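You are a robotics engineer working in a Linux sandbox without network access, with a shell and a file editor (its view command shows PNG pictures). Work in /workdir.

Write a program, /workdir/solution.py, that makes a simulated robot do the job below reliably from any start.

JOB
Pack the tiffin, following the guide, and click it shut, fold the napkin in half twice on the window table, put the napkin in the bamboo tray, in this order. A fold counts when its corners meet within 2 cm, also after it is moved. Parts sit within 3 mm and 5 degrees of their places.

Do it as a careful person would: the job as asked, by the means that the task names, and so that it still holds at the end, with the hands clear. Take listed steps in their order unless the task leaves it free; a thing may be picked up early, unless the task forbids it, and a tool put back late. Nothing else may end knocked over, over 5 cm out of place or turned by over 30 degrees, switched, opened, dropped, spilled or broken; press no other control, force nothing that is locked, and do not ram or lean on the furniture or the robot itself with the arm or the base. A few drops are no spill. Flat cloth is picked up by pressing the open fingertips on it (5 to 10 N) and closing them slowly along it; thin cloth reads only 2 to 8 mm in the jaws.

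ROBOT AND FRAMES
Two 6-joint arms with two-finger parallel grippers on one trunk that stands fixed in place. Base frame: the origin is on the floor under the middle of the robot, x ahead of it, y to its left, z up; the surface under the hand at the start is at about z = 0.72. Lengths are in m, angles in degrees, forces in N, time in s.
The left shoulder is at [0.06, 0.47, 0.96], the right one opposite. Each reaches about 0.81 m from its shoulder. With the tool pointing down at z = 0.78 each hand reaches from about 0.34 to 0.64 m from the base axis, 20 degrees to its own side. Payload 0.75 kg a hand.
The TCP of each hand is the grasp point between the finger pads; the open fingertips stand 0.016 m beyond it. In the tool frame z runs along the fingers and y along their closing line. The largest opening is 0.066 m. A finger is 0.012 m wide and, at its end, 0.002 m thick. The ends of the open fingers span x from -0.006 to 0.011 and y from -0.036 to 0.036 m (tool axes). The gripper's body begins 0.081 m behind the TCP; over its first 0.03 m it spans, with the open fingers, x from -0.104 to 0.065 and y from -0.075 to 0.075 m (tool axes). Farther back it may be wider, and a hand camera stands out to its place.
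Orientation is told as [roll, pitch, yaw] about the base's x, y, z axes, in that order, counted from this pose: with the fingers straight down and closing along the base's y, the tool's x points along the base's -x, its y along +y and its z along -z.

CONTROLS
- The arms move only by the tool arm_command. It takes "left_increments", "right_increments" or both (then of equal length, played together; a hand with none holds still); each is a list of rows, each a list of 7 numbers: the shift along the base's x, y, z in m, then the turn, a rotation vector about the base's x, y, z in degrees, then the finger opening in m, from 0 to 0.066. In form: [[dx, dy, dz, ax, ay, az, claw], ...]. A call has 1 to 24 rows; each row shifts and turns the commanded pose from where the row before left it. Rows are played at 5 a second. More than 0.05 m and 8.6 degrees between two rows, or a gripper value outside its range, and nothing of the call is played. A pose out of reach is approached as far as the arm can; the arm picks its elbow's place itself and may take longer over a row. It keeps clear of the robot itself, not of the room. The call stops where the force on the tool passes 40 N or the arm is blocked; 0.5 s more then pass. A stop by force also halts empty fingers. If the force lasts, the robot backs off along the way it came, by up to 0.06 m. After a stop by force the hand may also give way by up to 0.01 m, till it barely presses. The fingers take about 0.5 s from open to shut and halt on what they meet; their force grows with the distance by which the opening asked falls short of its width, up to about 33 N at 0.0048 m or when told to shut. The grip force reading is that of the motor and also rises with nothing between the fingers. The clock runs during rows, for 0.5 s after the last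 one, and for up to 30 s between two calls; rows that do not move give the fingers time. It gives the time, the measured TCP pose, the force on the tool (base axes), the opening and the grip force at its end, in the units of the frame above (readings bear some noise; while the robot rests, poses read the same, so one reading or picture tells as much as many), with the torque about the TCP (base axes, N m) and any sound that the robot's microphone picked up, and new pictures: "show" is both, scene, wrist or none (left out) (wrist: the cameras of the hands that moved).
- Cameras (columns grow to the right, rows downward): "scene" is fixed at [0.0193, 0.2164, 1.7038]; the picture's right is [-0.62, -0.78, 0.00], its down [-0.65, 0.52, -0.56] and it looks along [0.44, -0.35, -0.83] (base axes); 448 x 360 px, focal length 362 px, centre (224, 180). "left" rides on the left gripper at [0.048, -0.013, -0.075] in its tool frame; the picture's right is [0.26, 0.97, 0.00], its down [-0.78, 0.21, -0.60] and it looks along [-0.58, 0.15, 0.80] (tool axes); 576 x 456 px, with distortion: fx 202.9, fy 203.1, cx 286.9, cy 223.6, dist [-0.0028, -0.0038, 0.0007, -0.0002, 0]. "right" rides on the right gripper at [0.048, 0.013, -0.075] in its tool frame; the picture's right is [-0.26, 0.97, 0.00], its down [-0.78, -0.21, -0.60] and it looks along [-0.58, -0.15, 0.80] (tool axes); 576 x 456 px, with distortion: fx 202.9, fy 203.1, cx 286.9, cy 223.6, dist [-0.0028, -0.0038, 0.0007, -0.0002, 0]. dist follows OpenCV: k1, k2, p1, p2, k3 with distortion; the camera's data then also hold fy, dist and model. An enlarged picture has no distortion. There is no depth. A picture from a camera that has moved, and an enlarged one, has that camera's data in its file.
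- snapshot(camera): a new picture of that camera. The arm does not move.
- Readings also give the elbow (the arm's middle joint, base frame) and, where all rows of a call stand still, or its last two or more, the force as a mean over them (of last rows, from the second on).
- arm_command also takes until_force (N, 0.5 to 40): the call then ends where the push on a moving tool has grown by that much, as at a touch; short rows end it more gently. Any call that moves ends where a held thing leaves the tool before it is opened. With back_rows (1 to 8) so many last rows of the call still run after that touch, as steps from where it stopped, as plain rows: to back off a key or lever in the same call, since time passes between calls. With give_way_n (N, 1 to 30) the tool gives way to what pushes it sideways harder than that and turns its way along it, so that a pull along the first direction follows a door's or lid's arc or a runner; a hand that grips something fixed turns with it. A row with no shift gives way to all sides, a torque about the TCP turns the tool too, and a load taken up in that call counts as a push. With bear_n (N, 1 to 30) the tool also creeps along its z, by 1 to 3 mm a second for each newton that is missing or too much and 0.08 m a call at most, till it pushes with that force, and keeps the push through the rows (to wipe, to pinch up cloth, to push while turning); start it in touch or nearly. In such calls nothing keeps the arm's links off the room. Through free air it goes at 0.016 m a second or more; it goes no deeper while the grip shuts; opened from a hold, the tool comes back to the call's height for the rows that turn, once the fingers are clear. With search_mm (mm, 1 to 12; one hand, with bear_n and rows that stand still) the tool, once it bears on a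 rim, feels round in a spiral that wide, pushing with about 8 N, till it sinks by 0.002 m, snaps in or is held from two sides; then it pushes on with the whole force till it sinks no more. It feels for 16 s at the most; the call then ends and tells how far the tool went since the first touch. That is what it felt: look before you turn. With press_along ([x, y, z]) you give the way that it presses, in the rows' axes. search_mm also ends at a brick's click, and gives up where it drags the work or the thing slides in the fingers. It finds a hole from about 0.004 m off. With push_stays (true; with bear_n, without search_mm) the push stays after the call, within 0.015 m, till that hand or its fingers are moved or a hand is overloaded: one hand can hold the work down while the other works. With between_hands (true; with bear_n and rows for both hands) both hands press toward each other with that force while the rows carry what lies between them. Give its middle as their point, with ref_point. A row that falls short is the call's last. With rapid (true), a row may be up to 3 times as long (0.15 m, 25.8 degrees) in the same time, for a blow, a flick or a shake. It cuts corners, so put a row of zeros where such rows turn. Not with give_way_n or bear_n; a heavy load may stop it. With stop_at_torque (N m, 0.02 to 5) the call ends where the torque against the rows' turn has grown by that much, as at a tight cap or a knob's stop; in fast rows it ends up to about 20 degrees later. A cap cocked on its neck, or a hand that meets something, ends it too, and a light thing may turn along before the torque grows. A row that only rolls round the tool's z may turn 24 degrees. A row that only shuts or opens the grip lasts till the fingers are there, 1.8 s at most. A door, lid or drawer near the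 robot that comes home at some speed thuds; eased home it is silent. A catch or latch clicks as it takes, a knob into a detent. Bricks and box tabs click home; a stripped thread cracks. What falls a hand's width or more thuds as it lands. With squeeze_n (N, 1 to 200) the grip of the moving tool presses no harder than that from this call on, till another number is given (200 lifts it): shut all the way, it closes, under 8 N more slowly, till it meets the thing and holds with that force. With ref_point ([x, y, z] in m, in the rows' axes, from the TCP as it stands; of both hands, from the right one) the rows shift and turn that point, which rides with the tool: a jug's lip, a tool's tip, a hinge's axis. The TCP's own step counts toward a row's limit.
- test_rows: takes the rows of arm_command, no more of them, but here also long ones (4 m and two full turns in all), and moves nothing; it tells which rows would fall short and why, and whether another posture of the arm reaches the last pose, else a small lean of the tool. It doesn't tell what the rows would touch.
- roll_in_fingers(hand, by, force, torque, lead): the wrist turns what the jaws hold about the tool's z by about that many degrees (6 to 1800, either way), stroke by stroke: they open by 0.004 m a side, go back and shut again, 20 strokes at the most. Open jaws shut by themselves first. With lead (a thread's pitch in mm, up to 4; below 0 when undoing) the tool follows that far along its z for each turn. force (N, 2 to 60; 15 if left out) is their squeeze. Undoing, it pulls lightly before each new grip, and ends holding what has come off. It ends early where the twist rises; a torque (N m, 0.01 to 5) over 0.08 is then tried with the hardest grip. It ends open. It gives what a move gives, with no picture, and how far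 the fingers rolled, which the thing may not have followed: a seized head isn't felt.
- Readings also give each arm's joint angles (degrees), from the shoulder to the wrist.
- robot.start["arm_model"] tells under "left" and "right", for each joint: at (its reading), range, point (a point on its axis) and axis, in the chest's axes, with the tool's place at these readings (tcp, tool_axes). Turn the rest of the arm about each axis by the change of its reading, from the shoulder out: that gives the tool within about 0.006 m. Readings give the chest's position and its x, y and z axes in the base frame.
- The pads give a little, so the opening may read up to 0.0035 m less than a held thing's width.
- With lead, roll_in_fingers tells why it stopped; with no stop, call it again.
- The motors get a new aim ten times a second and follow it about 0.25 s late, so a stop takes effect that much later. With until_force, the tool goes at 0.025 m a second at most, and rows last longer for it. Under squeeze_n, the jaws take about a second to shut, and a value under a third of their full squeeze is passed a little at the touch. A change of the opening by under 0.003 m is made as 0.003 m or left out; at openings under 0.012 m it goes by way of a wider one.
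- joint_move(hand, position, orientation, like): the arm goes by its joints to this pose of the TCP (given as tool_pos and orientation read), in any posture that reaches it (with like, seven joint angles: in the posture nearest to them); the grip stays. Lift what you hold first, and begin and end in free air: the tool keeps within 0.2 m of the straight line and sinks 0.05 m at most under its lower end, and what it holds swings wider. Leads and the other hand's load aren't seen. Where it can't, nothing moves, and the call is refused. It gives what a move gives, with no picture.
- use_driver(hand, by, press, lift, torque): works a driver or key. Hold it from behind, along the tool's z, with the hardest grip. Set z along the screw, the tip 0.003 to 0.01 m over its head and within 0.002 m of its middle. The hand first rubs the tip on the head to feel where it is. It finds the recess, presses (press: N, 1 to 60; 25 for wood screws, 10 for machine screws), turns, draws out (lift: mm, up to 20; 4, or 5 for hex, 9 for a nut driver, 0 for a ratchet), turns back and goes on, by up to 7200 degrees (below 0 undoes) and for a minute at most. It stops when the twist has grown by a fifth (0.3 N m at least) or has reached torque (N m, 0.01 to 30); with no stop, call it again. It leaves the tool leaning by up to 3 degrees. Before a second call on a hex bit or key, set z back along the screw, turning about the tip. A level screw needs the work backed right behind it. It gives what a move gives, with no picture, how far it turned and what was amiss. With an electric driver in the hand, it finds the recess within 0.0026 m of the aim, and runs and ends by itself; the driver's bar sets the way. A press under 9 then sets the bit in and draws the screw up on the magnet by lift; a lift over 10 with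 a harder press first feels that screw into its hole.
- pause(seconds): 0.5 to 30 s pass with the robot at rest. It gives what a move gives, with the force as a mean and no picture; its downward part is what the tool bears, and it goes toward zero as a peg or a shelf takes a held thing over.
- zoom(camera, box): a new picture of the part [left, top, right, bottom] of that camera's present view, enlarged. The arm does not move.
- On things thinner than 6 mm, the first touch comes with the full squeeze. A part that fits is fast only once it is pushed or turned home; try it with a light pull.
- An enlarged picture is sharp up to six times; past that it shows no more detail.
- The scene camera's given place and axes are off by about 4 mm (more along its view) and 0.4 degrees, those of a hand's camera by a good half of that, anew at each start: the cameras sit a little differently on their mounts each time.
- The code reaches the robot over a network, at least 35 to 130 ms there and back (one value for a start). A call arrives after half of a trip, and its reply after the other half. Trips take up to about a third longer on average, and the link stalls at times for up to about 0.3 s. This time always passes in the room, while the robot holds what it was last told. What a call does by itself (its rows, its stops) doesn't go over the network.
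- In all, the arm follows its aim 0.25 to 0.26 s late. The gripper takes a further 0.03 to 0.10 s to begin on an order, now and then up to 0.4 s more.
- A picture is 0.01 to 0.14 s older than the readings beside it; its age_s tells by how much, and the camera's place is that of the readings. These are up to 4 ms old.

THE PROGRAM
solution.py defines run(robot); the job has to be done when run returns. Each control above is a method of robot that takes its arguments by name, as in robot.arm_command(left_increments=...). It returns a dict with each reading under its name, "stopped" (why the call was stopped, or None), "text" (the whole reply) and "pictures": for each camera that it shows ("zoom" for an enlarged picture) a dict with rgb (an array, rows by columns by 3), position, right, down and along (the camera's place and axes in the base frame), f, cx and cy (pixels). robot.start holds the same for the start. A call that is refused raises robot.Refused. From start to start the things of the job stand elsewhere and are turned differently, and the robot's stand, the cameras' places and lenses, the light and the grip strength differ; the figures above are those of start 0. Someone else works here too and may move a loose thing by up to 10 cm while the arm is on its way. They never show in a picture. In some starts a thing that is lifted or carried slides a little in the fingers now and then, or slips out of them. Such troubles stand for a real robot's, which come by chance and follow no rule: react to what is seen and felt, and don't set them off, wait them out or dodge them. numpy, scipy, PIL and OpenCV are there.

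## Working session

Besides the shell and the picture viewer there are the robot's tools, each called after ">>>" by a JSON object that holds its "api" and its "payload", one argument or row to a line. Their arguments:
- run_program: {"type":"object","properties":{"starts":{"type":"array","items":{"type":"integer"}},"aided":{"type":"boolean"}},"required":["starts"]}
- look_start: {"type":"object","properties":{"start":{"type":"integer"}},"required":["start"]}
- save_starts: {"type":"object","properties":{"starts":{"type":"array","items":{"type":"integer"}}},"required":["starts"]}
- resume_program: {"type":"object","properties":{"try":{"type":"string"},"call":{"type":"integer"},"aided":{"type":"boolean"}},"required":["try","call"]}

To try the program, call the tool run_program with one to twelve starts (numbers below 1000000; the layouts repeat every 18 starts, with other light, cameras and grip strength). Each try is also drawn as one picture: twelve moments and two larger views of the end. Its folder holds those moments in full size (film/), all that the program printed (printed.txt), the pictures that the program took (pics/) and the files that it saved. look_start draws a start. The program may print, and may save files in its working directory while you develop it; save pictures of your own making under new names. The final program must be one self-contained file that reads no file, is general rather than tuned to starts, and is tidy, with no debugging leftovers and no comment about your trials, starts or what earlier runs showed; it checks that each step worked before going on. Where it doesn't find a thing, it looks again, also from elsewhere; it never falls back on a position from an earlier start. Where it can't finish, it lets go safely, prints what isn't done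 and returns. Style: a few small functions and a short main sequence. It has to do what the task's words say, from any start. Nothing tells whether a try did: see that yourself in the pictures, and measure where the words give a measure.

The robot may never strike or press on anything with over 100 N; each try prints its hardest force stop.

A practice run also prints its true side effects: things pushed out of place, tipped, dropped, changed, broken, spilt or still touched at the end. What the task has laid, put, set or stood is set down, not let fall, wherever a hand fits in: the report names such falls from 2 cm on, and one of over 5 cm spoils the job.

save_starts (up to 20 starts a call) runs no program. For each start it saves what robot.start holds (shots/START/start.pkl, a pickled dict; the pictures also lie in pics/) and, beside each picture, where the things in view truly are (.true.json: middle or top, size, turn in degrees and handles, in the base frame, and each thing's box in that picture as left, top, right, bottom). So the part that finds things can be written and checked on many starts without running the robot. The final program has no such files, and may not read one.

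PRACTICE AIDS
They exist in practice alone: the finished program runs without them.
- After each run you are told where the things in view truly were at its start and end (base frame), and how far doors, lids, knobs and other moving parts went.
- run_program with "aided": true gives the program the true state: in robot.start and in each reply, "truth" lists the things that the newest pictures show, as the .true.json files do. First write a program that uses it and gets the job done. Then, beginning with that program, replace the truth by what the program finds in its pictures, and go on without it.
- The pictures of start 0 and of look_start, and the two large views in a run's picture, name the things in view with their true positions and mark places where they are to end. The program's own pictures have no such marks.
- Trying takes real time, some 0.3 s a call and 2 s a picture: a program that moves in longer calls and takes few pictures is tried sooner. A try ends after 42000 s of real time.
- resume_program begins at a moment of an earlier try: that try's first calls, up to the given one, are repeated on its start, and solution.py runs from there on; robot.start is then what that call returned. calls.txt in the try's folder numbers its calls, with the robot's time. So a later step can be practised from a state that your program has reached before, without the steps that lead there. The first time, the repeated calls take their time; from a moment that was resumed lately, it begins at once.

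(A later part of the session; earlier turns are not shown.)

```bash
cd /workdir; python3 - <<'E'
s=open('src/70_napkin.py').read()
def cut(s,a,b,new=''):
    i=s.index(a); j=s.index(b,i) if b else len(s); return s[:i]+new+s[j:]
s=cut(s,'def levelling(','def press_on(','''def rock(slopes, push):
    """Turn pressed hands about their fingertips till the lines between these have such slopes; give the slopes and heights."""
    rows = {}
    for arm, slope in slopes.items():
        spin = (slope - arm.rot[2, 1]) * np.cross(arm.rot[:, 1], UP)
        rows[arm] = [[*np.cross(arm.rot @ TIP, spin), *np.degrees(spin), arm.opening]] + [[0] * 6 + [arm.opening]] * 2
    play(rows, **push)
    return np.array([(arm.rot[2, 1], arm.tip[2]) for arm in slopes]).T


def even_out(arms, push):
    """Rock pressed hands to feel where they stand lowest, on both fingertips, and leave them so."""
    (up, first), (down, second) = [rock(dict.fromkeys(arms, slope), push) for slope in (0.055, -0.055)]
    level = np.clip((up + down) / 2 - (first - second) / [arm.opening + 0.004 for arm in arms], -0.04, 0.04)
    for _ in range(3):
        if np.abs(rock(dict(zip(arms, level)), push)[0] - level).max() < 0.005:
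            break
    DEBUG("level", arms, level)


''')
s=s.replace('''        play({arm: [levelling(arm)] + [[0] * 6 + [arm.opening]] * 2 for arm in poses}, **push)
''','''        even_out(poses, push)
''')
s=s.replace('''        count = int(max(np.linalg.norm(rest) / 0.008, abs(twist) / 0.07))
        if count > 1:''','''        count = round(max(np.linalg.norm(rest) / 0.008, abs(twist) / 0.07))
        if count:''')
s=cut(s,'def pinch_layer(','def carry(','''def pinch_layer(arms, thickness=0.004):
    """With the fingertips pressed on, pinch up a single layer; give the hands that got none."""
    stroke({arm: [*np.arange(arm.opening - 0.004, 0.0105, -0.004), 0, 0, 0] for arm in arms})
    for _ in range(3):
        if halted := [arm for arm in arms if arm.width > thickness]:
            DEBUG("shut", arms, [])
            stroke({arm: (0.026, 0.026, 0, 0, 0) for arm in halted})
    DEBUG("shut", arms, [])
    return [arm for arm in arms if arm.width < 0.0008]


''')
s=cut(s,'def first_fold(','def beside(','''def first_fold(left, right, box, red):
    """Pinch both ends of the middle line, let the halves hang together, and draw them toward the robot."""
    poses, left.opening, right.opening = line_ends(left, right, box), 0.04, 0.04
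    aims = hover(poses, box, red)
    for _ in range(3):
        press_astride(aims, red)
        aims = {arm: aims[arm] for arm in pinch_layer(aims)}
        if not aims:
            DEBUG("pinched", red)
            return drape(poses, box.angle + np.pi, FIRST_END, FIRST_WAY, 0.25)
        lift_off(aims, 0.016)
        for arm in aims:
            arm.grip(0.04)
    raise Mishap("the napkin is not in the fingers")


''')
s=s.replace("first_fold(left, right, box, 1 if abs(stripes(view, box.middle, box.axes[0], 0.1)) < CHECKS / 4 else -1)","first_fold(left, right, box, box.axes[0] * np.sign(CHECKS / 4 - abs(stripes(view, box.middle, box.axes[0], 0.1))))")
s=s.replace('''the held corner following; give the far corner."""''','''the held corner following."""''')
s=s.replace('''    return find_corner(look(right), beside(goal, SECOND_WAY, NAPKIN, 0), heading(SECOND_WAY), heading(SECOND_WAY + np.pi / 2))
''','')
s=cut(s,"    far = draw_back(","    rots = {",'''    way, goal = draw_back(left, right, corner, way, goal := beside((max(near + 0.02, 0.29), 0.135), SECOND_WAY, 0, -NAPKIN / 2))
''')
s=cut(s,"    way, goal = draw_back(","    rots = {",'''    draw_back(left, right, corner, way, beside(np.array([max(near + 0.02, 0.29), 0.135, 0]), SECOND_WAY, 0, -NAPKIN / 2))
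    way, corner = SECOND_WAY, beside(left.tip, SECOND_WAY, -STUB - 0.006, -INSET)
    DEBUG("back", corner, way)
''')
s=s.replace("beside(far, way, -NAPKIN, INSET + SPAN), way)\n    far = lay_over(left, right, rots, far, way)","beside(corner, way, 0, INSET + SPAN), way)\n    far = lay_over(left, right, rots, beside(corner, way, NAPKIN, 0), way)")
s=s.replace('''    through((0, 0.04), (0, 0.09), (0, 0.12), (0.2, 0.11), (0.45, 0.09))
    far = find_corner(look(left), far, heading(way), heading(way + np.pi / 2))
''','''    through((0, 0.04), (0, 0.09), (0, 0.12), (0.2, 0.11))
    for place in ((0.45, 0.09), (0.6, 0.075), (0.72, 0.06)):
        through(place)
        with suppress(Mishap):
            far = find_corner(look(left), far, heading(way), heading(way + np.pi / 2))
            break
''')
s=s.replace('''    if KEEL[1]:
        stroke({arm: np.arange(arm.opening - 0.004, KEEL[1] - 0.001, -0.004)})
        lift_off([arm], 0.004)
        arm.grip(0.0, 2)
    else:
        pinch_layer([arm], 0.02)
''','''    stroke({arm: np.arange(arm.opening - 0.004, KEEL[1] - 0.001, -0.004)})
    lift_off([arm], 0.004)
    arm.grip(0.0, 2)
''')
open('src/70_napkin.py','w').write(s)
h=open('src/10_head.py').read().replace("from collections import namedtuple\n","from collections import namedtuple\nfrom contextlib import suppress\n"); open('src/10_head.py','w').write(h)
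t=open('t_h.py').read()
t=t.replace("        if tag=='table':","""        if tag=='level': return p('~'+''.join('%s%+.1f/%+.1f'%(A.side[0],np.degrees(v),np.degrees(A.rot[2,1]-v)) for A,v in zip(*a)))
        if tag=='pinched':
            for A in (L,R):
                view=d.look(A,tag); x,y=(wrap(stripes(view,A.tip+s*.04*a[0],a[0],.021)-s*(.04+.016),CHECKS) for s in(-1,1)); p('<%s%+.0f,%.0f>'%(A.side[0],(x+y)/2*1e3,(.032+y-x)*1e3))
            return
        if tag=='hang': d.look(L); c=corners(d); return p('hang',m([c[1,2]-c[2,2],c[0,2]-c[3,2]]))
        if tag=='table':""")
open('t_h.py','w').write(t)
E
cat t_common.py t_h.py t55.py > t.py; ./build.sh t.py; DRY=1 python3 dry.py 10 | grep -v "hands [01] "
```

```text
survey [410,100,720] [400,70,720] 0
  [near! call 13 hands 2 trunk 99 table 45]
  [near! call 17 hands 2 trunk 99 table 77]
survey [428,16,720] [417,10,720] -160
face l [398,303,722] q[ -2  45 120  81  58 -73] l57 r [309,-330,951] q[ 29 -10 120   0  71  57] l0 
back l [401,174,740] q[ 38  33 107  11  29  59] l13 r [453,-37,835] q[ 47  53  45   4  78 -44] l5 
  [near! call 78 hands 29 trunk 7 table 37]
  [near! call 79 hands 28 trunk 7 table 34]
far l [439,115,811] q[36 47 63 16 78 62] l17 r [347,63,821] q[ 67  44  69 -21  47  48] l26 
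set l [485,43,731] q[37 63 50 25 62 54] l23 r [387,5,735] q[ 60  48  81 -24  31  48] l25 
up l [489,37,780] q[37 60 46 24 68 57] l23 r [354,-23,866] q[ 62  27  90 -19  42  43] l25 
folded l [470,47,750] q[45 62 44  1 72 74] l2 r [354,-23,866] q[ 62  27  90 -19  42  43] l25 
survey [412,48,720] [400,45,720] 30
survey [380,0,720] [380,0,720] 180
dry ok 263.4000000000001 150
```

>>> {"api": "run_program", "payload": {
  "starts": [1,5,11,14],
  "aided": true
}}

```text
start 1: the program ran to its end; ended at 1268 s after 864 calls; force stops 0; side effects: none; picture: runs/115_start1/film.png
truly, at the start (base frame, m): yellow rice tin middle [0.578, -0.411, 0.752], turned -90.0 degrees; roti roll middle [0.342, -0.412, 0.739], turned 0.0 degrees; roti roll middle [0.402, -0.412, 0.739], turned 0.0 degrees; roti roll middle [0.455, -0.423, 0.739], turned 15.0 degrees; laddoo sweet middle [0.549, -0.202, 0.747], turned -90.0 degrees; laddoo sweet middle [0.549, -0.277, 0.747], turned -90.0 degrees; laddoo sweet middle [0.625, -0.17, 0.747], turned -158.0 degrees; laddoo sweet middle [0.641, -0.254, 0.747], turned -134.0 degrees; red tiffin tin middle [0.383, -0.549, 0.752], turned -90.0 degrees; green tiffin tin middle [0.469, -0.675, 0.755], turned -90.0 degrees; tiffin lid middle [0.568, -0.562, 0.744], turned -90.0 degrees; napkin middle [0.452, 0.172, 0.72], its own corners [[0.339, 0.326, 0.721], [0.299, 0.069, 0.721], [0.558, 0.025, 0.721], [0.598, 0.282, 0.722]], 100% lying open; tray top [0.415, -0.239, 0.733], turned -90.0 degrees; bamboo tray middle [0.415, -0.239, 0.739], turned -90.0 degrees; blue board middle [0.483, -0.437, 0.724], turned -90.0 degrees
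truly, at the end (base frame, m): yellow rice tin middle [0.578, -0.411, 0.752], turned -90.0 degrees; roti roll middle [0.342, -0.412, 0.739], turned 0.0 degrees; roti roll middle [0.402, -0.412, 0.739], turned 0.0 degrees; roti roll middle [0.455, -0.423, 0.739], turned 15.0 degrees; laddoo sweet middle [0.549, -0.202, 0.747], turned -90.0 degrees; laddoo sweet middle [0.549, -0.277, 0.747], turned -90.0 degrees; laddoo sweet middle [0.625, -0.17, 0.747], turned -158.0 degrees; laddoo sweet middle [0.641, -0.254, 0.747], turned -134.0 degrees; red tiffin tin middle [0.383, -0.549, 0.752], turned -90.0 degrees; green tiffin tin middle [0.469, -0.675, 0.755], turned -90.0 degrees; tiffin lid middle [0.568, -0.562, 0.744], turned -90.0 degrees; napkin middle [0.406, 0.067, 0.723], its own corners [[0.42, 0.183, 0.726], [0.513, -0.011, 0.721], [0.516, -0.013, 0.722], [0.419, 0.184, 0.729]], 50% lying open; window table top [0.655, -0.4, 0.72], turned -90.0 degrees; tray top [0.415, -0.239, 0.733], turned -90.0 degrees; bamboo tray middle [0.415, -0.239, 0.739], turned -90.0 degrees; blue board middle [0.483, -0.437, 0.724], turned -90.0 degrees
near 0.266 box [452,170] [261,255] -9 ~l-0.0/+0.2r-0.4/+0.1 l+3r-1 ~l+0.4/-0.1 l-2 w 2.3 2.3 <l-1,32> <r-1,32> hang [-3,-7] 
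  F1 [[-3,-4],[-3,2]]
box [421,8] [134,267] -160 table 350 0.5 15 ~l-0.7/-0.2 slid [-10,9] [[-2,-4],[-4,2]] ~l-0.6/-0.1 slid [6,-1] [[-3,-4],[-3,2]] face 2.1 [[-4,-5],[-3,2]] ~r-0.3/-0.3 back -60 [[-6,-2],[-2,3]] end -17 ~r-0.6/-0.2 MISHAP the napkin's hem is not in the fingers
  !! t=311.7 ['stopped in row 2 (left hand): the force on the tool changed by as much as was asked; the commanded pose now li']
box [410,59] [132,259] -156 table 350 0.5 15 ~l-0.6/-0.0 slid [-8,6] [[0,-4],[1,2]] ~l-0.4/-0.2 slid [1,-1] [[0,-4],[1,1]] face 2.1 [[-1,-4],[2,1]] ~r-0.4/-0.2 back -60 [[-3,-3],[2,0]] end -11 ~r+0.1/+0.0 MISHAP the napkin's hem is not in the fingers
box [414,59] [131,257] -153 table 350 0.5 15 ~l-0.7/-0.1 slid [-9,9] [[1,-4],[2,2]] ~l-0.3/+0.1 slid [2,-2] [[0,-4],[3,2]] face 1.5 [[13,-9],[2,3]] ~r+0.4/-0.2 back -60 [[7,-13],[3,2]] end 12 ~r+0.2/+0.1 MISHAP the napkin's hem is not in the fingers
box [410,59] [132,247] -156 table 350 0.5 15 ~l-0.8/-0.1 slid [-12,7] [[15,-3],[0,3]] ~l-0.6/+0.2 slid [5,4] [[18,-6],[0,4]] face 1.7 [[11,-6],[0,3]] ~r+1.4/+0.3 back -60 [[7,-10],[2,3]] end -2 ~r-0.1/-0.0 MISHAP the napkin's hem is not in the fingers
box [409,63] [132,255] -156 table 350 0.5 15 ~l-1.2/+0.2 slid [-9,2] [[22,-3],[-1,3]] face 1.5 [[17,-4],[-1,3]] ~r-0.6/-0.1 back -60 [[13,-11],[1,3]] end 3 ~r-0.3/-0.2 MISHAP the napkin's hem is not in the fingers
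box [417,58] [132,254] -152 table 350 0.5 15 ~l-1.3/-0.1 slid [-9,2] [[20,-4],[0,3]] face 1.7 [[-3,-2],[0,3]] ~r-0.7/+0.1 back -60 [[-4,0],[2,3]] end -15 ~r-0.1/+0.4 MISHAP the napkin's hem is not in the fingers
box [420,56] [131,250] -152 table 350 0.5 15 ~l-1.2/+0.1 slid [-6,1] [[9,-1],[0,3]] face 1.7 [[-2,-1],[0,3]] ~r-0.4/-0.2 back -60 [[-2,0],[2,3]] end 5 ~r-0.2/+0.4 MISHAP the napkin's hem is not in the fingers
box [407,65] [131,248] -155 TROUBLE the napkin does not let itself be folded

start 5: the program ran to its end; ended at 1142 s after 814 calls; force stops 0; side effects: none; picture: runs/115_start5/film.png
truly, at the start (base frame, m): yellow rice tin middle [0.549, -0.444, 0.752], turned -105.0 degrees; roti roll middle [0.294, -0.465, 0.739], turned 0.0 degrees; roti roll middle [0.353, -0.445, 0.739], turned -95.0 degrees; roti roll middle [0.414, -0.465, 0.739], turned 0.0 degrees; laddoo sweet middle [0.514, -0.217, 0.747], turned 164.0 degrees; laddoo sweet middle [0.501, -0.33, 0.747], turned -90.0 degrees; laddoo sweet middle [0.569, -0.255, 0.747], turned -90.0 degrees; laddoo sweet middle [0.599, -0.312, 0.747], turned -76.0 degrees; red tiffin tin middle [0.335, -0.602, 0.752], turned -90.0 degrees; green tiffin tin middle [0.42, -0.728, 0.755], turned -90.0 degrees; tiffin lid middle [0.52, -0.615, 0.744], turned -90.0 degrees; napkin middle [0.371, 0.098, 0.72], its own corners [[0.254, 0.249, 0.721], [0.221, -0.009, 0.721], [0.481, -0.046, 0.721], [0.514, 0.212, 0.722]], 100% lying open; window table top [0.605, -0.45, 0.72], turned -90.0 degrees; tray top [0.367, -0.292, 0.733], turned -90.0 degrees; bamboo tray middle [0.367, -0.292, 0.739], turned -90.0 degrees; blue board middle [0.435, -0.49, 0.724], turned -90.0 degrees
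truly, at the end (base frame, m): yellow rice tin middle [0.549, -0.444, 0.752], turned -105.0 degrees; roti roll middle [0.294, -0.465, 0.739], turned 0.0 degrees; roti roll middle [0.353, -0.445, 0.739], turned -95.0 degrees; roti roll middle [0.414, -0.465, 0.739], turned 0.0 degrees; laddoo sweet middle [0.514, -0.217, 0.747], turned 164.0 degrees; laddoo sweet middle [0.501, -0.33, 0.747], turned -90.0 degrees; laddoo sweet middle [0.569, -0.255, 0.747], turned -90.0 degrees; laddoo sweet middle [0.599, -0.312, 0.747], turned -76.0 degrees; red tiffin tin middle [0.335, -0.602, 0.752], turned -90.0 degrees; green tiffin tin middle [0.42, -0.728, 0.755], turned -90.0 degrees; tiffin lid middle [0.52, -0.615, 0.744], turned -90.0 degrees; napkin middle [0.411, 0.059, 0.727], its own corners [[0.494, 0.041, 0.726], [0.495, 0.028, 0.721], [0.502, 0.021, 0.721], [0.355, 0.071, 0.732]], 29% lying open; window table top [0.605, -0.45, 0.72], turned -90.0 degrees; tray top [0.367, -0.292, 0.733], turned -90.0 degrees; bamboo tray middle [0.367, -0.292, 0.739], turned -90.0 degrees; blue board middle [0.435, -0.49, 0.724], turned -90.0 degrees
near 0.220 box [377,102] [258,256] -7 ~l-0.1/+0.1r-0.2/-0.1 l-2r+1 w 1.8 1.8 <l-0,35> <r-1,34> hang [-4,-7] 
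  F1 [[0,-2],[-1,4]]
box [414,11] [131,259] -159 table 301 0.5 17 ~l-0.5/+0.2 slid [-3,-2] [[1,-2],[-1,4]] face 1.9 [[0,-2],[-1,5]] ~r-0.6/+0.0 back -60 [[-1,-2],[2,5]] end -3 ~r-0.5/+0.2 MISHAP the napkin's hem is not in the fingers
  !! t=263.4 ['stopped in row 2 (left hand): the force on the tool changed by as much as was asked; the commanded pose now li']
box [412,68] [132,256] -152 table 300 1.0 18 ~l-0.5/+0.1 slid [-8,2] [[-1,-3],[-1,5]] face 1.9 [[-2,-4],[-1,5]] ~r-0.4/-0.1 back -60 [[-4,-2],[2,5]] end 4 ~r-0.3/-0.2 MISHAP the napkin's hem is not in the fingers
box [418,62] [132,259] -150 table 300 1.0 17 ~l-0.8/-0.0 slid [-9,0] [[0,-3],[0,5]] face 1.9 [[-1,-4],[0,5]] ~r-0.3/-0.0 back -60 [[-3,-3],[3,4]] end 14 ~r-0.1/+0.1 MISHAP the napkin's hem is not in the fingers
box [410,71] [133,257] -150 table 300 1.0 18 ~l-0.4/-0.0 slid [-9,-1] [[3,2],[6,5]] face 1.9 [[1,1],[7,5]] ~r-0.1/-0.1 back -60 [[1,0],[9,1]] end -3 ~r-0.5/+0.1 MISHAP the napkin's hem is not in the fingers
  !! t=683.6 ['stopped in row 1 (left hand): the force on the tool changed by as much as was asked; the commanded pose now li']
box [414,68] [133,259] -151 table 300 1.0 17 ~l-0.3/-0.0 slid [-7,3] [[4,4],[8,4]] face 2.2 [[-16,7],[8,4]] ~r-0.5/-0.2 back -60 [[-11,13],[9,-1]] end 6 ~r-0.3/-0.1 MISHAP the napkin's hem is not in the fingers
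  !! t=821.0 ['stopped in row 2 (left hand): the force on the tool changed by as much as was asked; the commanded pose now li']
box [421,64] [134,258] -152 table 300 1.0 17 ~l-0.2/-0.1 slid [-4,-2] [[4,9],[8,6]] face 1.3 [[7,3],[8,6]] ~r-0.5/-0.2 back -60 [[8,-1],[10,1]] end 2 ~r-0.4/+0.2   !! t=945.5 ['stopped in row 9 (right hand): the held thing left the tool; the commanded pose is now the measured one']
MISHAP the napkin's hem is not in the fingers
  !! t=955.6 ['stopped in row 2 (left hand): the force on the tool changed by as much as was asked; the commanded pose now li']
box [415,55] [134,257] -151 table 300 1.0 17 ~l-0.3/+0.1 slid [-8,6] [[4,6],[9,4]] ~l+0.0/-0.2 slid [-2,3] [[5,6],[9,4]] face 1.3 [[6,5],[9,4]] ~r-0.5/-0.2 back -60 [[8,1],[10,-1]] end 4 ~r-0.5/-0.1 Rw 1.4 far [505,29] set [[-37,12,19],[-113,-100,8],[-5,-1,0],[5,1,0]] 
  F2 [[-17,4,5],[-112,-101,11],[-5,-1,0],[5,1,0]] MAX 156 t=1132
box [422,58] [134,137] 25 TROUBLE the napkin does not let itself be folded

start 11: the program ran to its end; ended at 985 s after 711 calls; force stops 5, the hardest at 57 N; side effects: none; picture: runs/115_start11/film.png
truly, at the start (base frame, m): yellow rice tin middle [0.526, -0.451, 0.752], turned -93.0 degrees; roti roll middle [0.298, -0.412, 0.739], turned 3.0 degrees; roti roll middle [0.35, -0.441, 0.739], turned -3.0 degrees; roti roll middle [0.411, -0.468, 0.739], turned -149.0 degrees; laddoo sweet middle [0.513, -0.22, 0.747], turned 91.0 degrees; laddoo sweet middle [0.508, -0.284, 0.747], turned -31.0 degrees; laddoo sweet middle [0.577, -0.244, 0.747], turned -93.0 degrees; laddoo sweet middle [0.572, -0.319, 0.747], turned -93.0 degrees; red tiffin tin middle [0.323, -0.577, 0.752], turned -93.0 degrees; green tiffin tin middle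 [0.401, -0.708, 0.755], turned -93.0 degrees; tiffin lid middle [0.507, -0.601, 0.744], turned -93.0 degrees; napkin middle [0.433, 0.131, 0.72], its own corners [[0.308, 0.275, 0.721], [0.289, 0.016, 0.721], [0.551, -0.006, 0.721], [0.57, 0.253, 0.722]], 100% lying open; window table top [0.605, -0.45, 0.72], turned -90.0 degrees; tray top [0.373, -0.269, 0.733], turned -93.0 degrees; blue board middle [0.429, -0.471, 0.724], turned -93.0 degrees; bamboo tray middle [0.373, -0.269, 0.739], turned -93.0 degrees
truly, at the end (base frame, m): yellow rice tin middle [0.526, -0.451, 0.752], turned -93.0 degrees; roti roll middle [0.298, -0.412, 0.739], turned 3.0 degrees; roti roll middle [0.35, -0.441, 0.739], turned -3.0 degrees; roti roll middle [0.411, -0.468, 0.739], turned -149.0 degrees; laddoo sweet middle [0.513, -0.22, 0.747], turned 91.0 degrees; laddoo sweet middle [0.508, -0.284, 0.747], turned -31.0 degrees; laddoo sweet middle [0.577, -0.244, 0.747], turned -93.0 degrees; laddoo sweet middle [0.572, -0.319, 0.747], turned -93.0 degrees; red tiffin tin middle [0.323, -0.577, 0.752], turned -93.0 degrees; green tiffin tin middle [0.401, -0.708, 0.755], turned -93.0 degrees; tiffin lid middle [0.507, -0.601, 0.744], turned -93.0 degrees; napkin middle [0.356, 0.125, 0.722], its own corners [[0.376, 0.267, 0.724], [0.455, 0.031, 0.721], [0.457, 0.025, 0.721], [0.367, 0.258, 0.723]], 53% lying open; window table top [0.605, -0.45, 0.72], turned -90.0 degrees; tray top [0.373, -0.269, 0.733], turned -93.0 degrees; bamboo tray middle [0.373, -0.269, 0.739], turned -93.0 degrees; blue board middle [0.429, -0.471, 0.724], turned -93.0 degrees
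near 0.213 box [440,128] [260,260] -5 ~l-0.1/-0.1r+0.2/-0.1 l-0r-1 w 1.8 2.7 <l+0,32> <r-0,33> hang [-3,-8] 
  F1 [[-1,-5],[-2,3]]
box [417,11] [133,261] -159 table 295 0.0 19 ~l-0.4/-0.0 slid [-4,6] [[-1,-5],[-2,3]] ~l-0.1/+0.0 slid [4,-1] [[-1,-4],[-2,4]] face 2.1 [[-2,-5],[-2,3]] ~r-0.3/-0.0 back -60 [[-4,-3],[0,4]] end -19 ~r+0.4/-0.2 MISHAP the napkin's hem is not in the fingers
  !! t=288.0 ['stopped in row 1 (left hand): the force on the tool changed by as much as was asked; the commanded pose now li']
box [411,60] [132,259] -153 table 295 0.0 18 ~l-0.4/+0.0 slid [-5,-1] [[-1,-5],[0,3]] face 2.1 [[0,-5],[0,3]] ~r+0.0/-0.2 back -60 [[-3,-4],[2,3]] end 1 ~r-0.3/+0.1 MISHAP the napkin's hem is not in the fingers
  !! t=413.4 ['stopped in row 2 (left hand): the force on the tool changed by as much as was asked; the commanded pose now li']
box [409,74] [134,254] -149 table 295 0.0 18 ~l-0.5/-0.3 slid [-6,0] [[6,-3],[6,3]] face 1.6 [[8,-7],[6,3]] ~r-0.3/-0.1 back -60 [[3,-10],[7,0]] end 5 ~r+0.5/-0.1 MISHAP the napkin's hem is not in the fingers
box [420,57] [134,258] -152 table 295 0.0 19 ~l-0.3/-0.2 slid [-6,1] [[3,-5],[5,2]] face 1.6 [[16,-15],[5,2]] ~r-0.6/-0.0 back -60 [[8,-21],[5,-1]] end 6 ~r+0.1/+0.1 MISHAP the napkin's hem is not in the fingers
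box [412,59] [133,257] -153 table 295 0.0 18 ~l-0.2/-0.1 slid [-2,4] [[11,-8],[5,2]] face 1.6 [[-2,-12],[6,2]] ~r+0.0/+0.0 back -60 [[-7,-10],[6,-1]] end -9 ~r-0.0/+0.1 MISHAP the napkin's hem is not in the fingers
  !! t=806.8 ['stopped in row 1 (left hand): the force on the tool changed by as much as was asked; the commanded pose now li']
box [414,58] [133,256] -154 table 295 0.0 19 ~l-0.5/-0.2 slid [-3,0] [[5,-6],[7,1]] face 0.0 [[3,-10],[7,1]] MISHAP the napkin's corner is not in the fingers
box [350,182] [132,261] -178 box [350,180] [132,261] -178 table 293 3.0 10 ~l-0.5/+0.0 slid [2,1] [[8,-11],[7,1]] face 5.4 [[2,-9],[7,0]] ~r-0.3/+0.0   !! t=958.5 ['stopped in row 3 (left hand): the force on the tool passed its limit at 46 N (the readings are from after the ']
  !! t=959.8 ['stopped in row 4 (left hand): the force on the tool passed its limit at 47 N (the readings are from after the ']
back -60 [[-3,-9],[6,-3]] MISHAP the right arm cannot reach [0.318 0.217 0.796]
box [363,120] [133,258] -161 TROUBLE the napkin does not let itself be folded

start 14: the program ran to its end; ended at 550 s after 408 calls; force stops 0; side effects: none; picture: runs/115_start14/film.png
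truly, at the start (base frame, m): yellow rice tin middle [0.58, -0.415, 0.752], turned -90.0 degrees; roti roll middle [0.344, -0.415, 0.739], turned 0.0 degrees; roti roll middle [0.401, -0.389, 0.739], turned -39.0 degrees; roti roll middle [0.464, -0.415, 0.739], turned 0.0 degrees; laddoo sweet middle [0.551, -0.205, 0.747], turned -90.0 degrees; laddoo sweet middle [0.551, -0.28, 0.747], turned -90.0 degrees; laddoo sweet middle [0.622, -0.187, 0.747], turned -172.0 degrees; laddoo sweet middle [0.607, -0.252, 0.747], turned 122.0 degrees; red tiffin tin middle [0.385, -0.552, 0.752], turned -90.0 degrees; green tiffin tin middle [0.47, -0.678, 0.755], turned -90.0 degrees; tiffin lid middle [0.57, -0.565, 0.744], turned -90.0 degrees; napkin middle [0.516, 0.141, 0.72], its own corners [[0.357, 0.246, 0.721], [0.407, -0.009, 0.721], [0.666, 0.039, 0.721], [0.615, 0.294, 0.722]], 100% lying open; tray top [0.417, -0.242, 0.733], turned -90.0 degrees; blue board middle [0.485, -0.44, 0.724], turned -90.0 degrees; bamboo tray middle [0.417, -0.242, 0.739], turned -90.0 degrees
truly, at the end (base frame, m): yellow rice tin middle [0.58, -0.415, 0.752], turned -90.0 degrees; roti roll middle [0.344, -0.415, 0.739], turned 0.0 degrees; roti roll middle [0.401, -0.389, 0.739], turned -39.0 degrees; roti roll middle [0.464, -0.415, 0.739], turned 0.0 degrees; laddoo sweet middle [0.551, -0.205, 0.747], turned -90.0 degrees; laddoo sweet middle [0.551, -0.28, 0.747], turned -90.0 degrees; laddoo sweet middle [0.622, -0.187, 0.747], turned -172.0 degrees; laddoo sweet middle [0.607, -0.252, 0.747], turned 122.0 degrees; red tiffin tin middle [0.385, -0.552, 0.752], turned -90.0 degrees; green tiffin tin middle [0.47, -0.678, 0.755], turned -90.0 degrees; tiffin lid middle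 [0.57, -0.565, 0.744], turned -90.0 degrees; napkin middle [0.409, -0.209, 0.74], its own corners [[0.47, -0.215, 0.741], [0.395, -0.12, 0.722], [0.401, -0.092, 0.721], [0.45, -0.163, 0.75]], 36% lying open; tray top [0.417, -0.242, 0.733], turned -90.0 degrees; bamboo tray middle [0.417, -0.242, 0.739], turned -90.0 degrees; blue board middle [0.485, -0.44, 0.724], turned -90.0 degrees
near 0.269 box [516,139] [262,254] 11 ~l+0.2/+0.1 box [427,79] [255,258] 5 ~l+1.1/+0.4r+0.6/+0.3 l-0r-5 ~r+0.6/-0.1 r+4 ~r+0.7/-0.3 r-1 w 0.0 3.6 ~l+0.6/-0.1 l+10 ~l+0.4/-0.0 l+6 ~l+0.6/-0.2 l+4 ~l+0.3/-0.1 l+0 w 2.4 <l+1,33> <r-5,35> hang [-8,49] 
  F1 [[35,59],[32,-5]]
box [423,0] [145,274] -166 table 351 0.5 8 ~l+0.1/-0.2 slid [-2,-6] [[25,65],[33,-1]] ~l+0.2/-0.1 slid [4,0] [[20,66],[31,2]] face 1.6 [[21,66],[29,5]] ~r+1.1/-0.2 back -60 [[49,49],[29,-8]] end 19   !! t=411.9 ['right hand out of reach, approached as far as the arm can: row 1 (row 1: joint 2 at its end (1 is at the shoul']
~r-1.0/-0.1 Rw 2.0 far [506,33] set [[-3,-62,15],[-30,15,24],[-12,-6,-1],[12,6,1]] 
  F2 [[5,-51,0],[-2,17,8],[-12,-6,-1],[12,6,0]] MAX 68 t=449
box [423,61] [157,138] 29 ~l+0.4/+0.1 turned 65 box [388,21] [144,161] 209 hov [[-8,1]] ~r+0.1/+0.2 w 2.4 TRAY MAX 142 [12,94,-5] t=545
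```

```bash
cd /workdir; for s in 1 5 11 14; do python3 cm.py 115_start$s | cut -c1-330; done; grep -n "def pinch_end" -A18 src/70_napkin.py
```

```text
115_start1 4r 6r 8r 10r 13r 15r 17r 19r 23l 25l 27l 29l 31l 35l 37l 41l 42r 57l 58r 70l 72lpinched 73rpinched 81l 86l 93l 95l 97l 99l 122l 137l 144lface 173r 205l 207l 209l 211l 233l 248l 256lface 289r 322l 324l 326l 328l 345l 361l 371lface 403r 437l 439l 441l 443l 463l 479l 489lface 522r 556l 558l 560l 562l 582l 592lface 627r 6
115_start5 4r 6r 8r 10r 13r 15r 18r 20r 24l 26l 28l 30l 32l 36l 38l 42l 43r 51l 52r 54lpinched 55rpinched 62l 67l 73l 75l 77l 79l 100l 111lface 141r 176l 178l 180l 182l 202l 215lface 248r 280l 282l 284l 286l 306l 316lface 349r 380l 382l 384l 386l 406l 416lface 449r 485l 487l 489l 491l 511l 520lface 552r 586l 588l 590l 592l 611l 
115_start11 4r 6r 8r 10r 13r 15r 18r 20r 24l 26l 28l 30l 32l 36l 38l 42l 43r 57l 58r 60lpinched 61rpinched 68l 73l 79l 81l 83l 85l 105l 121l 131lface 163r 200l 202l 204l 206l 224l 234lface 265r 294l 296l 298l 300l 320l 331lface 363r 393l 395l 397l 399l 418l 426lface 455r 492l 494l 496l 498l 518l 528lface 560r 594l 596l 598l 600l
115_start14 4r 6r 8r 10r 13r 15r 18r 20r 24l 26l 28l 30l 32l 36l 38l 64l 66l 73l 74r 85l 86r 106r 124r 143l 159l 173l 188l 190lpinched 191rpinched 196l 202l 208l 210l 212l 214l 234l 250l 258lface 292r 313l 320lset 324lup 336l 341l 343l 361l 366r 368r 370r 373r 404r 405rtray
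371:def pinch_end(arm, rot, end, way):
372-    """Pinch up the hem near this point of it: one fingertip holds the cloth still while the other gathers it."""
373-    ahead, arm.opening = heading(way), OPEN
374-    arm.move(*arm.reaching(end + 0.035 * ahead + 0.06 * UP, rot))
375-    shift = hem(look(arm), beside(end, way, 0, -0.022), -ahead)
376-    DEBUG("end", shift)
377-    arm.opening = 0.034
378-    press_on({arm: tip_pose(end + (0.016 - shift) * ahead, rot)})
379-    widths = [*np.arange(0.03, 0.0105, -0.004), 0, 0]
380-    play({arm: [[*0.002 * ahead, 0, 0, 0, width] for width in widths] + [[0] * 7] * 2}, **PRESS)
381-    arm.opening = 0.0
382-    lift_off([arm], 0.01)
383-    if arm.width < 0.0005:
384-        raise Mishap("the napkin's hem is not in the fingers")
385-
386-
387-def lay_over(left, right, rots, far, way):
388-    """Lift the held hem, which draws the far end nearer, and set it down just short of that end."""
389-    starts = {arm: arm.tip for arm in rots}
```

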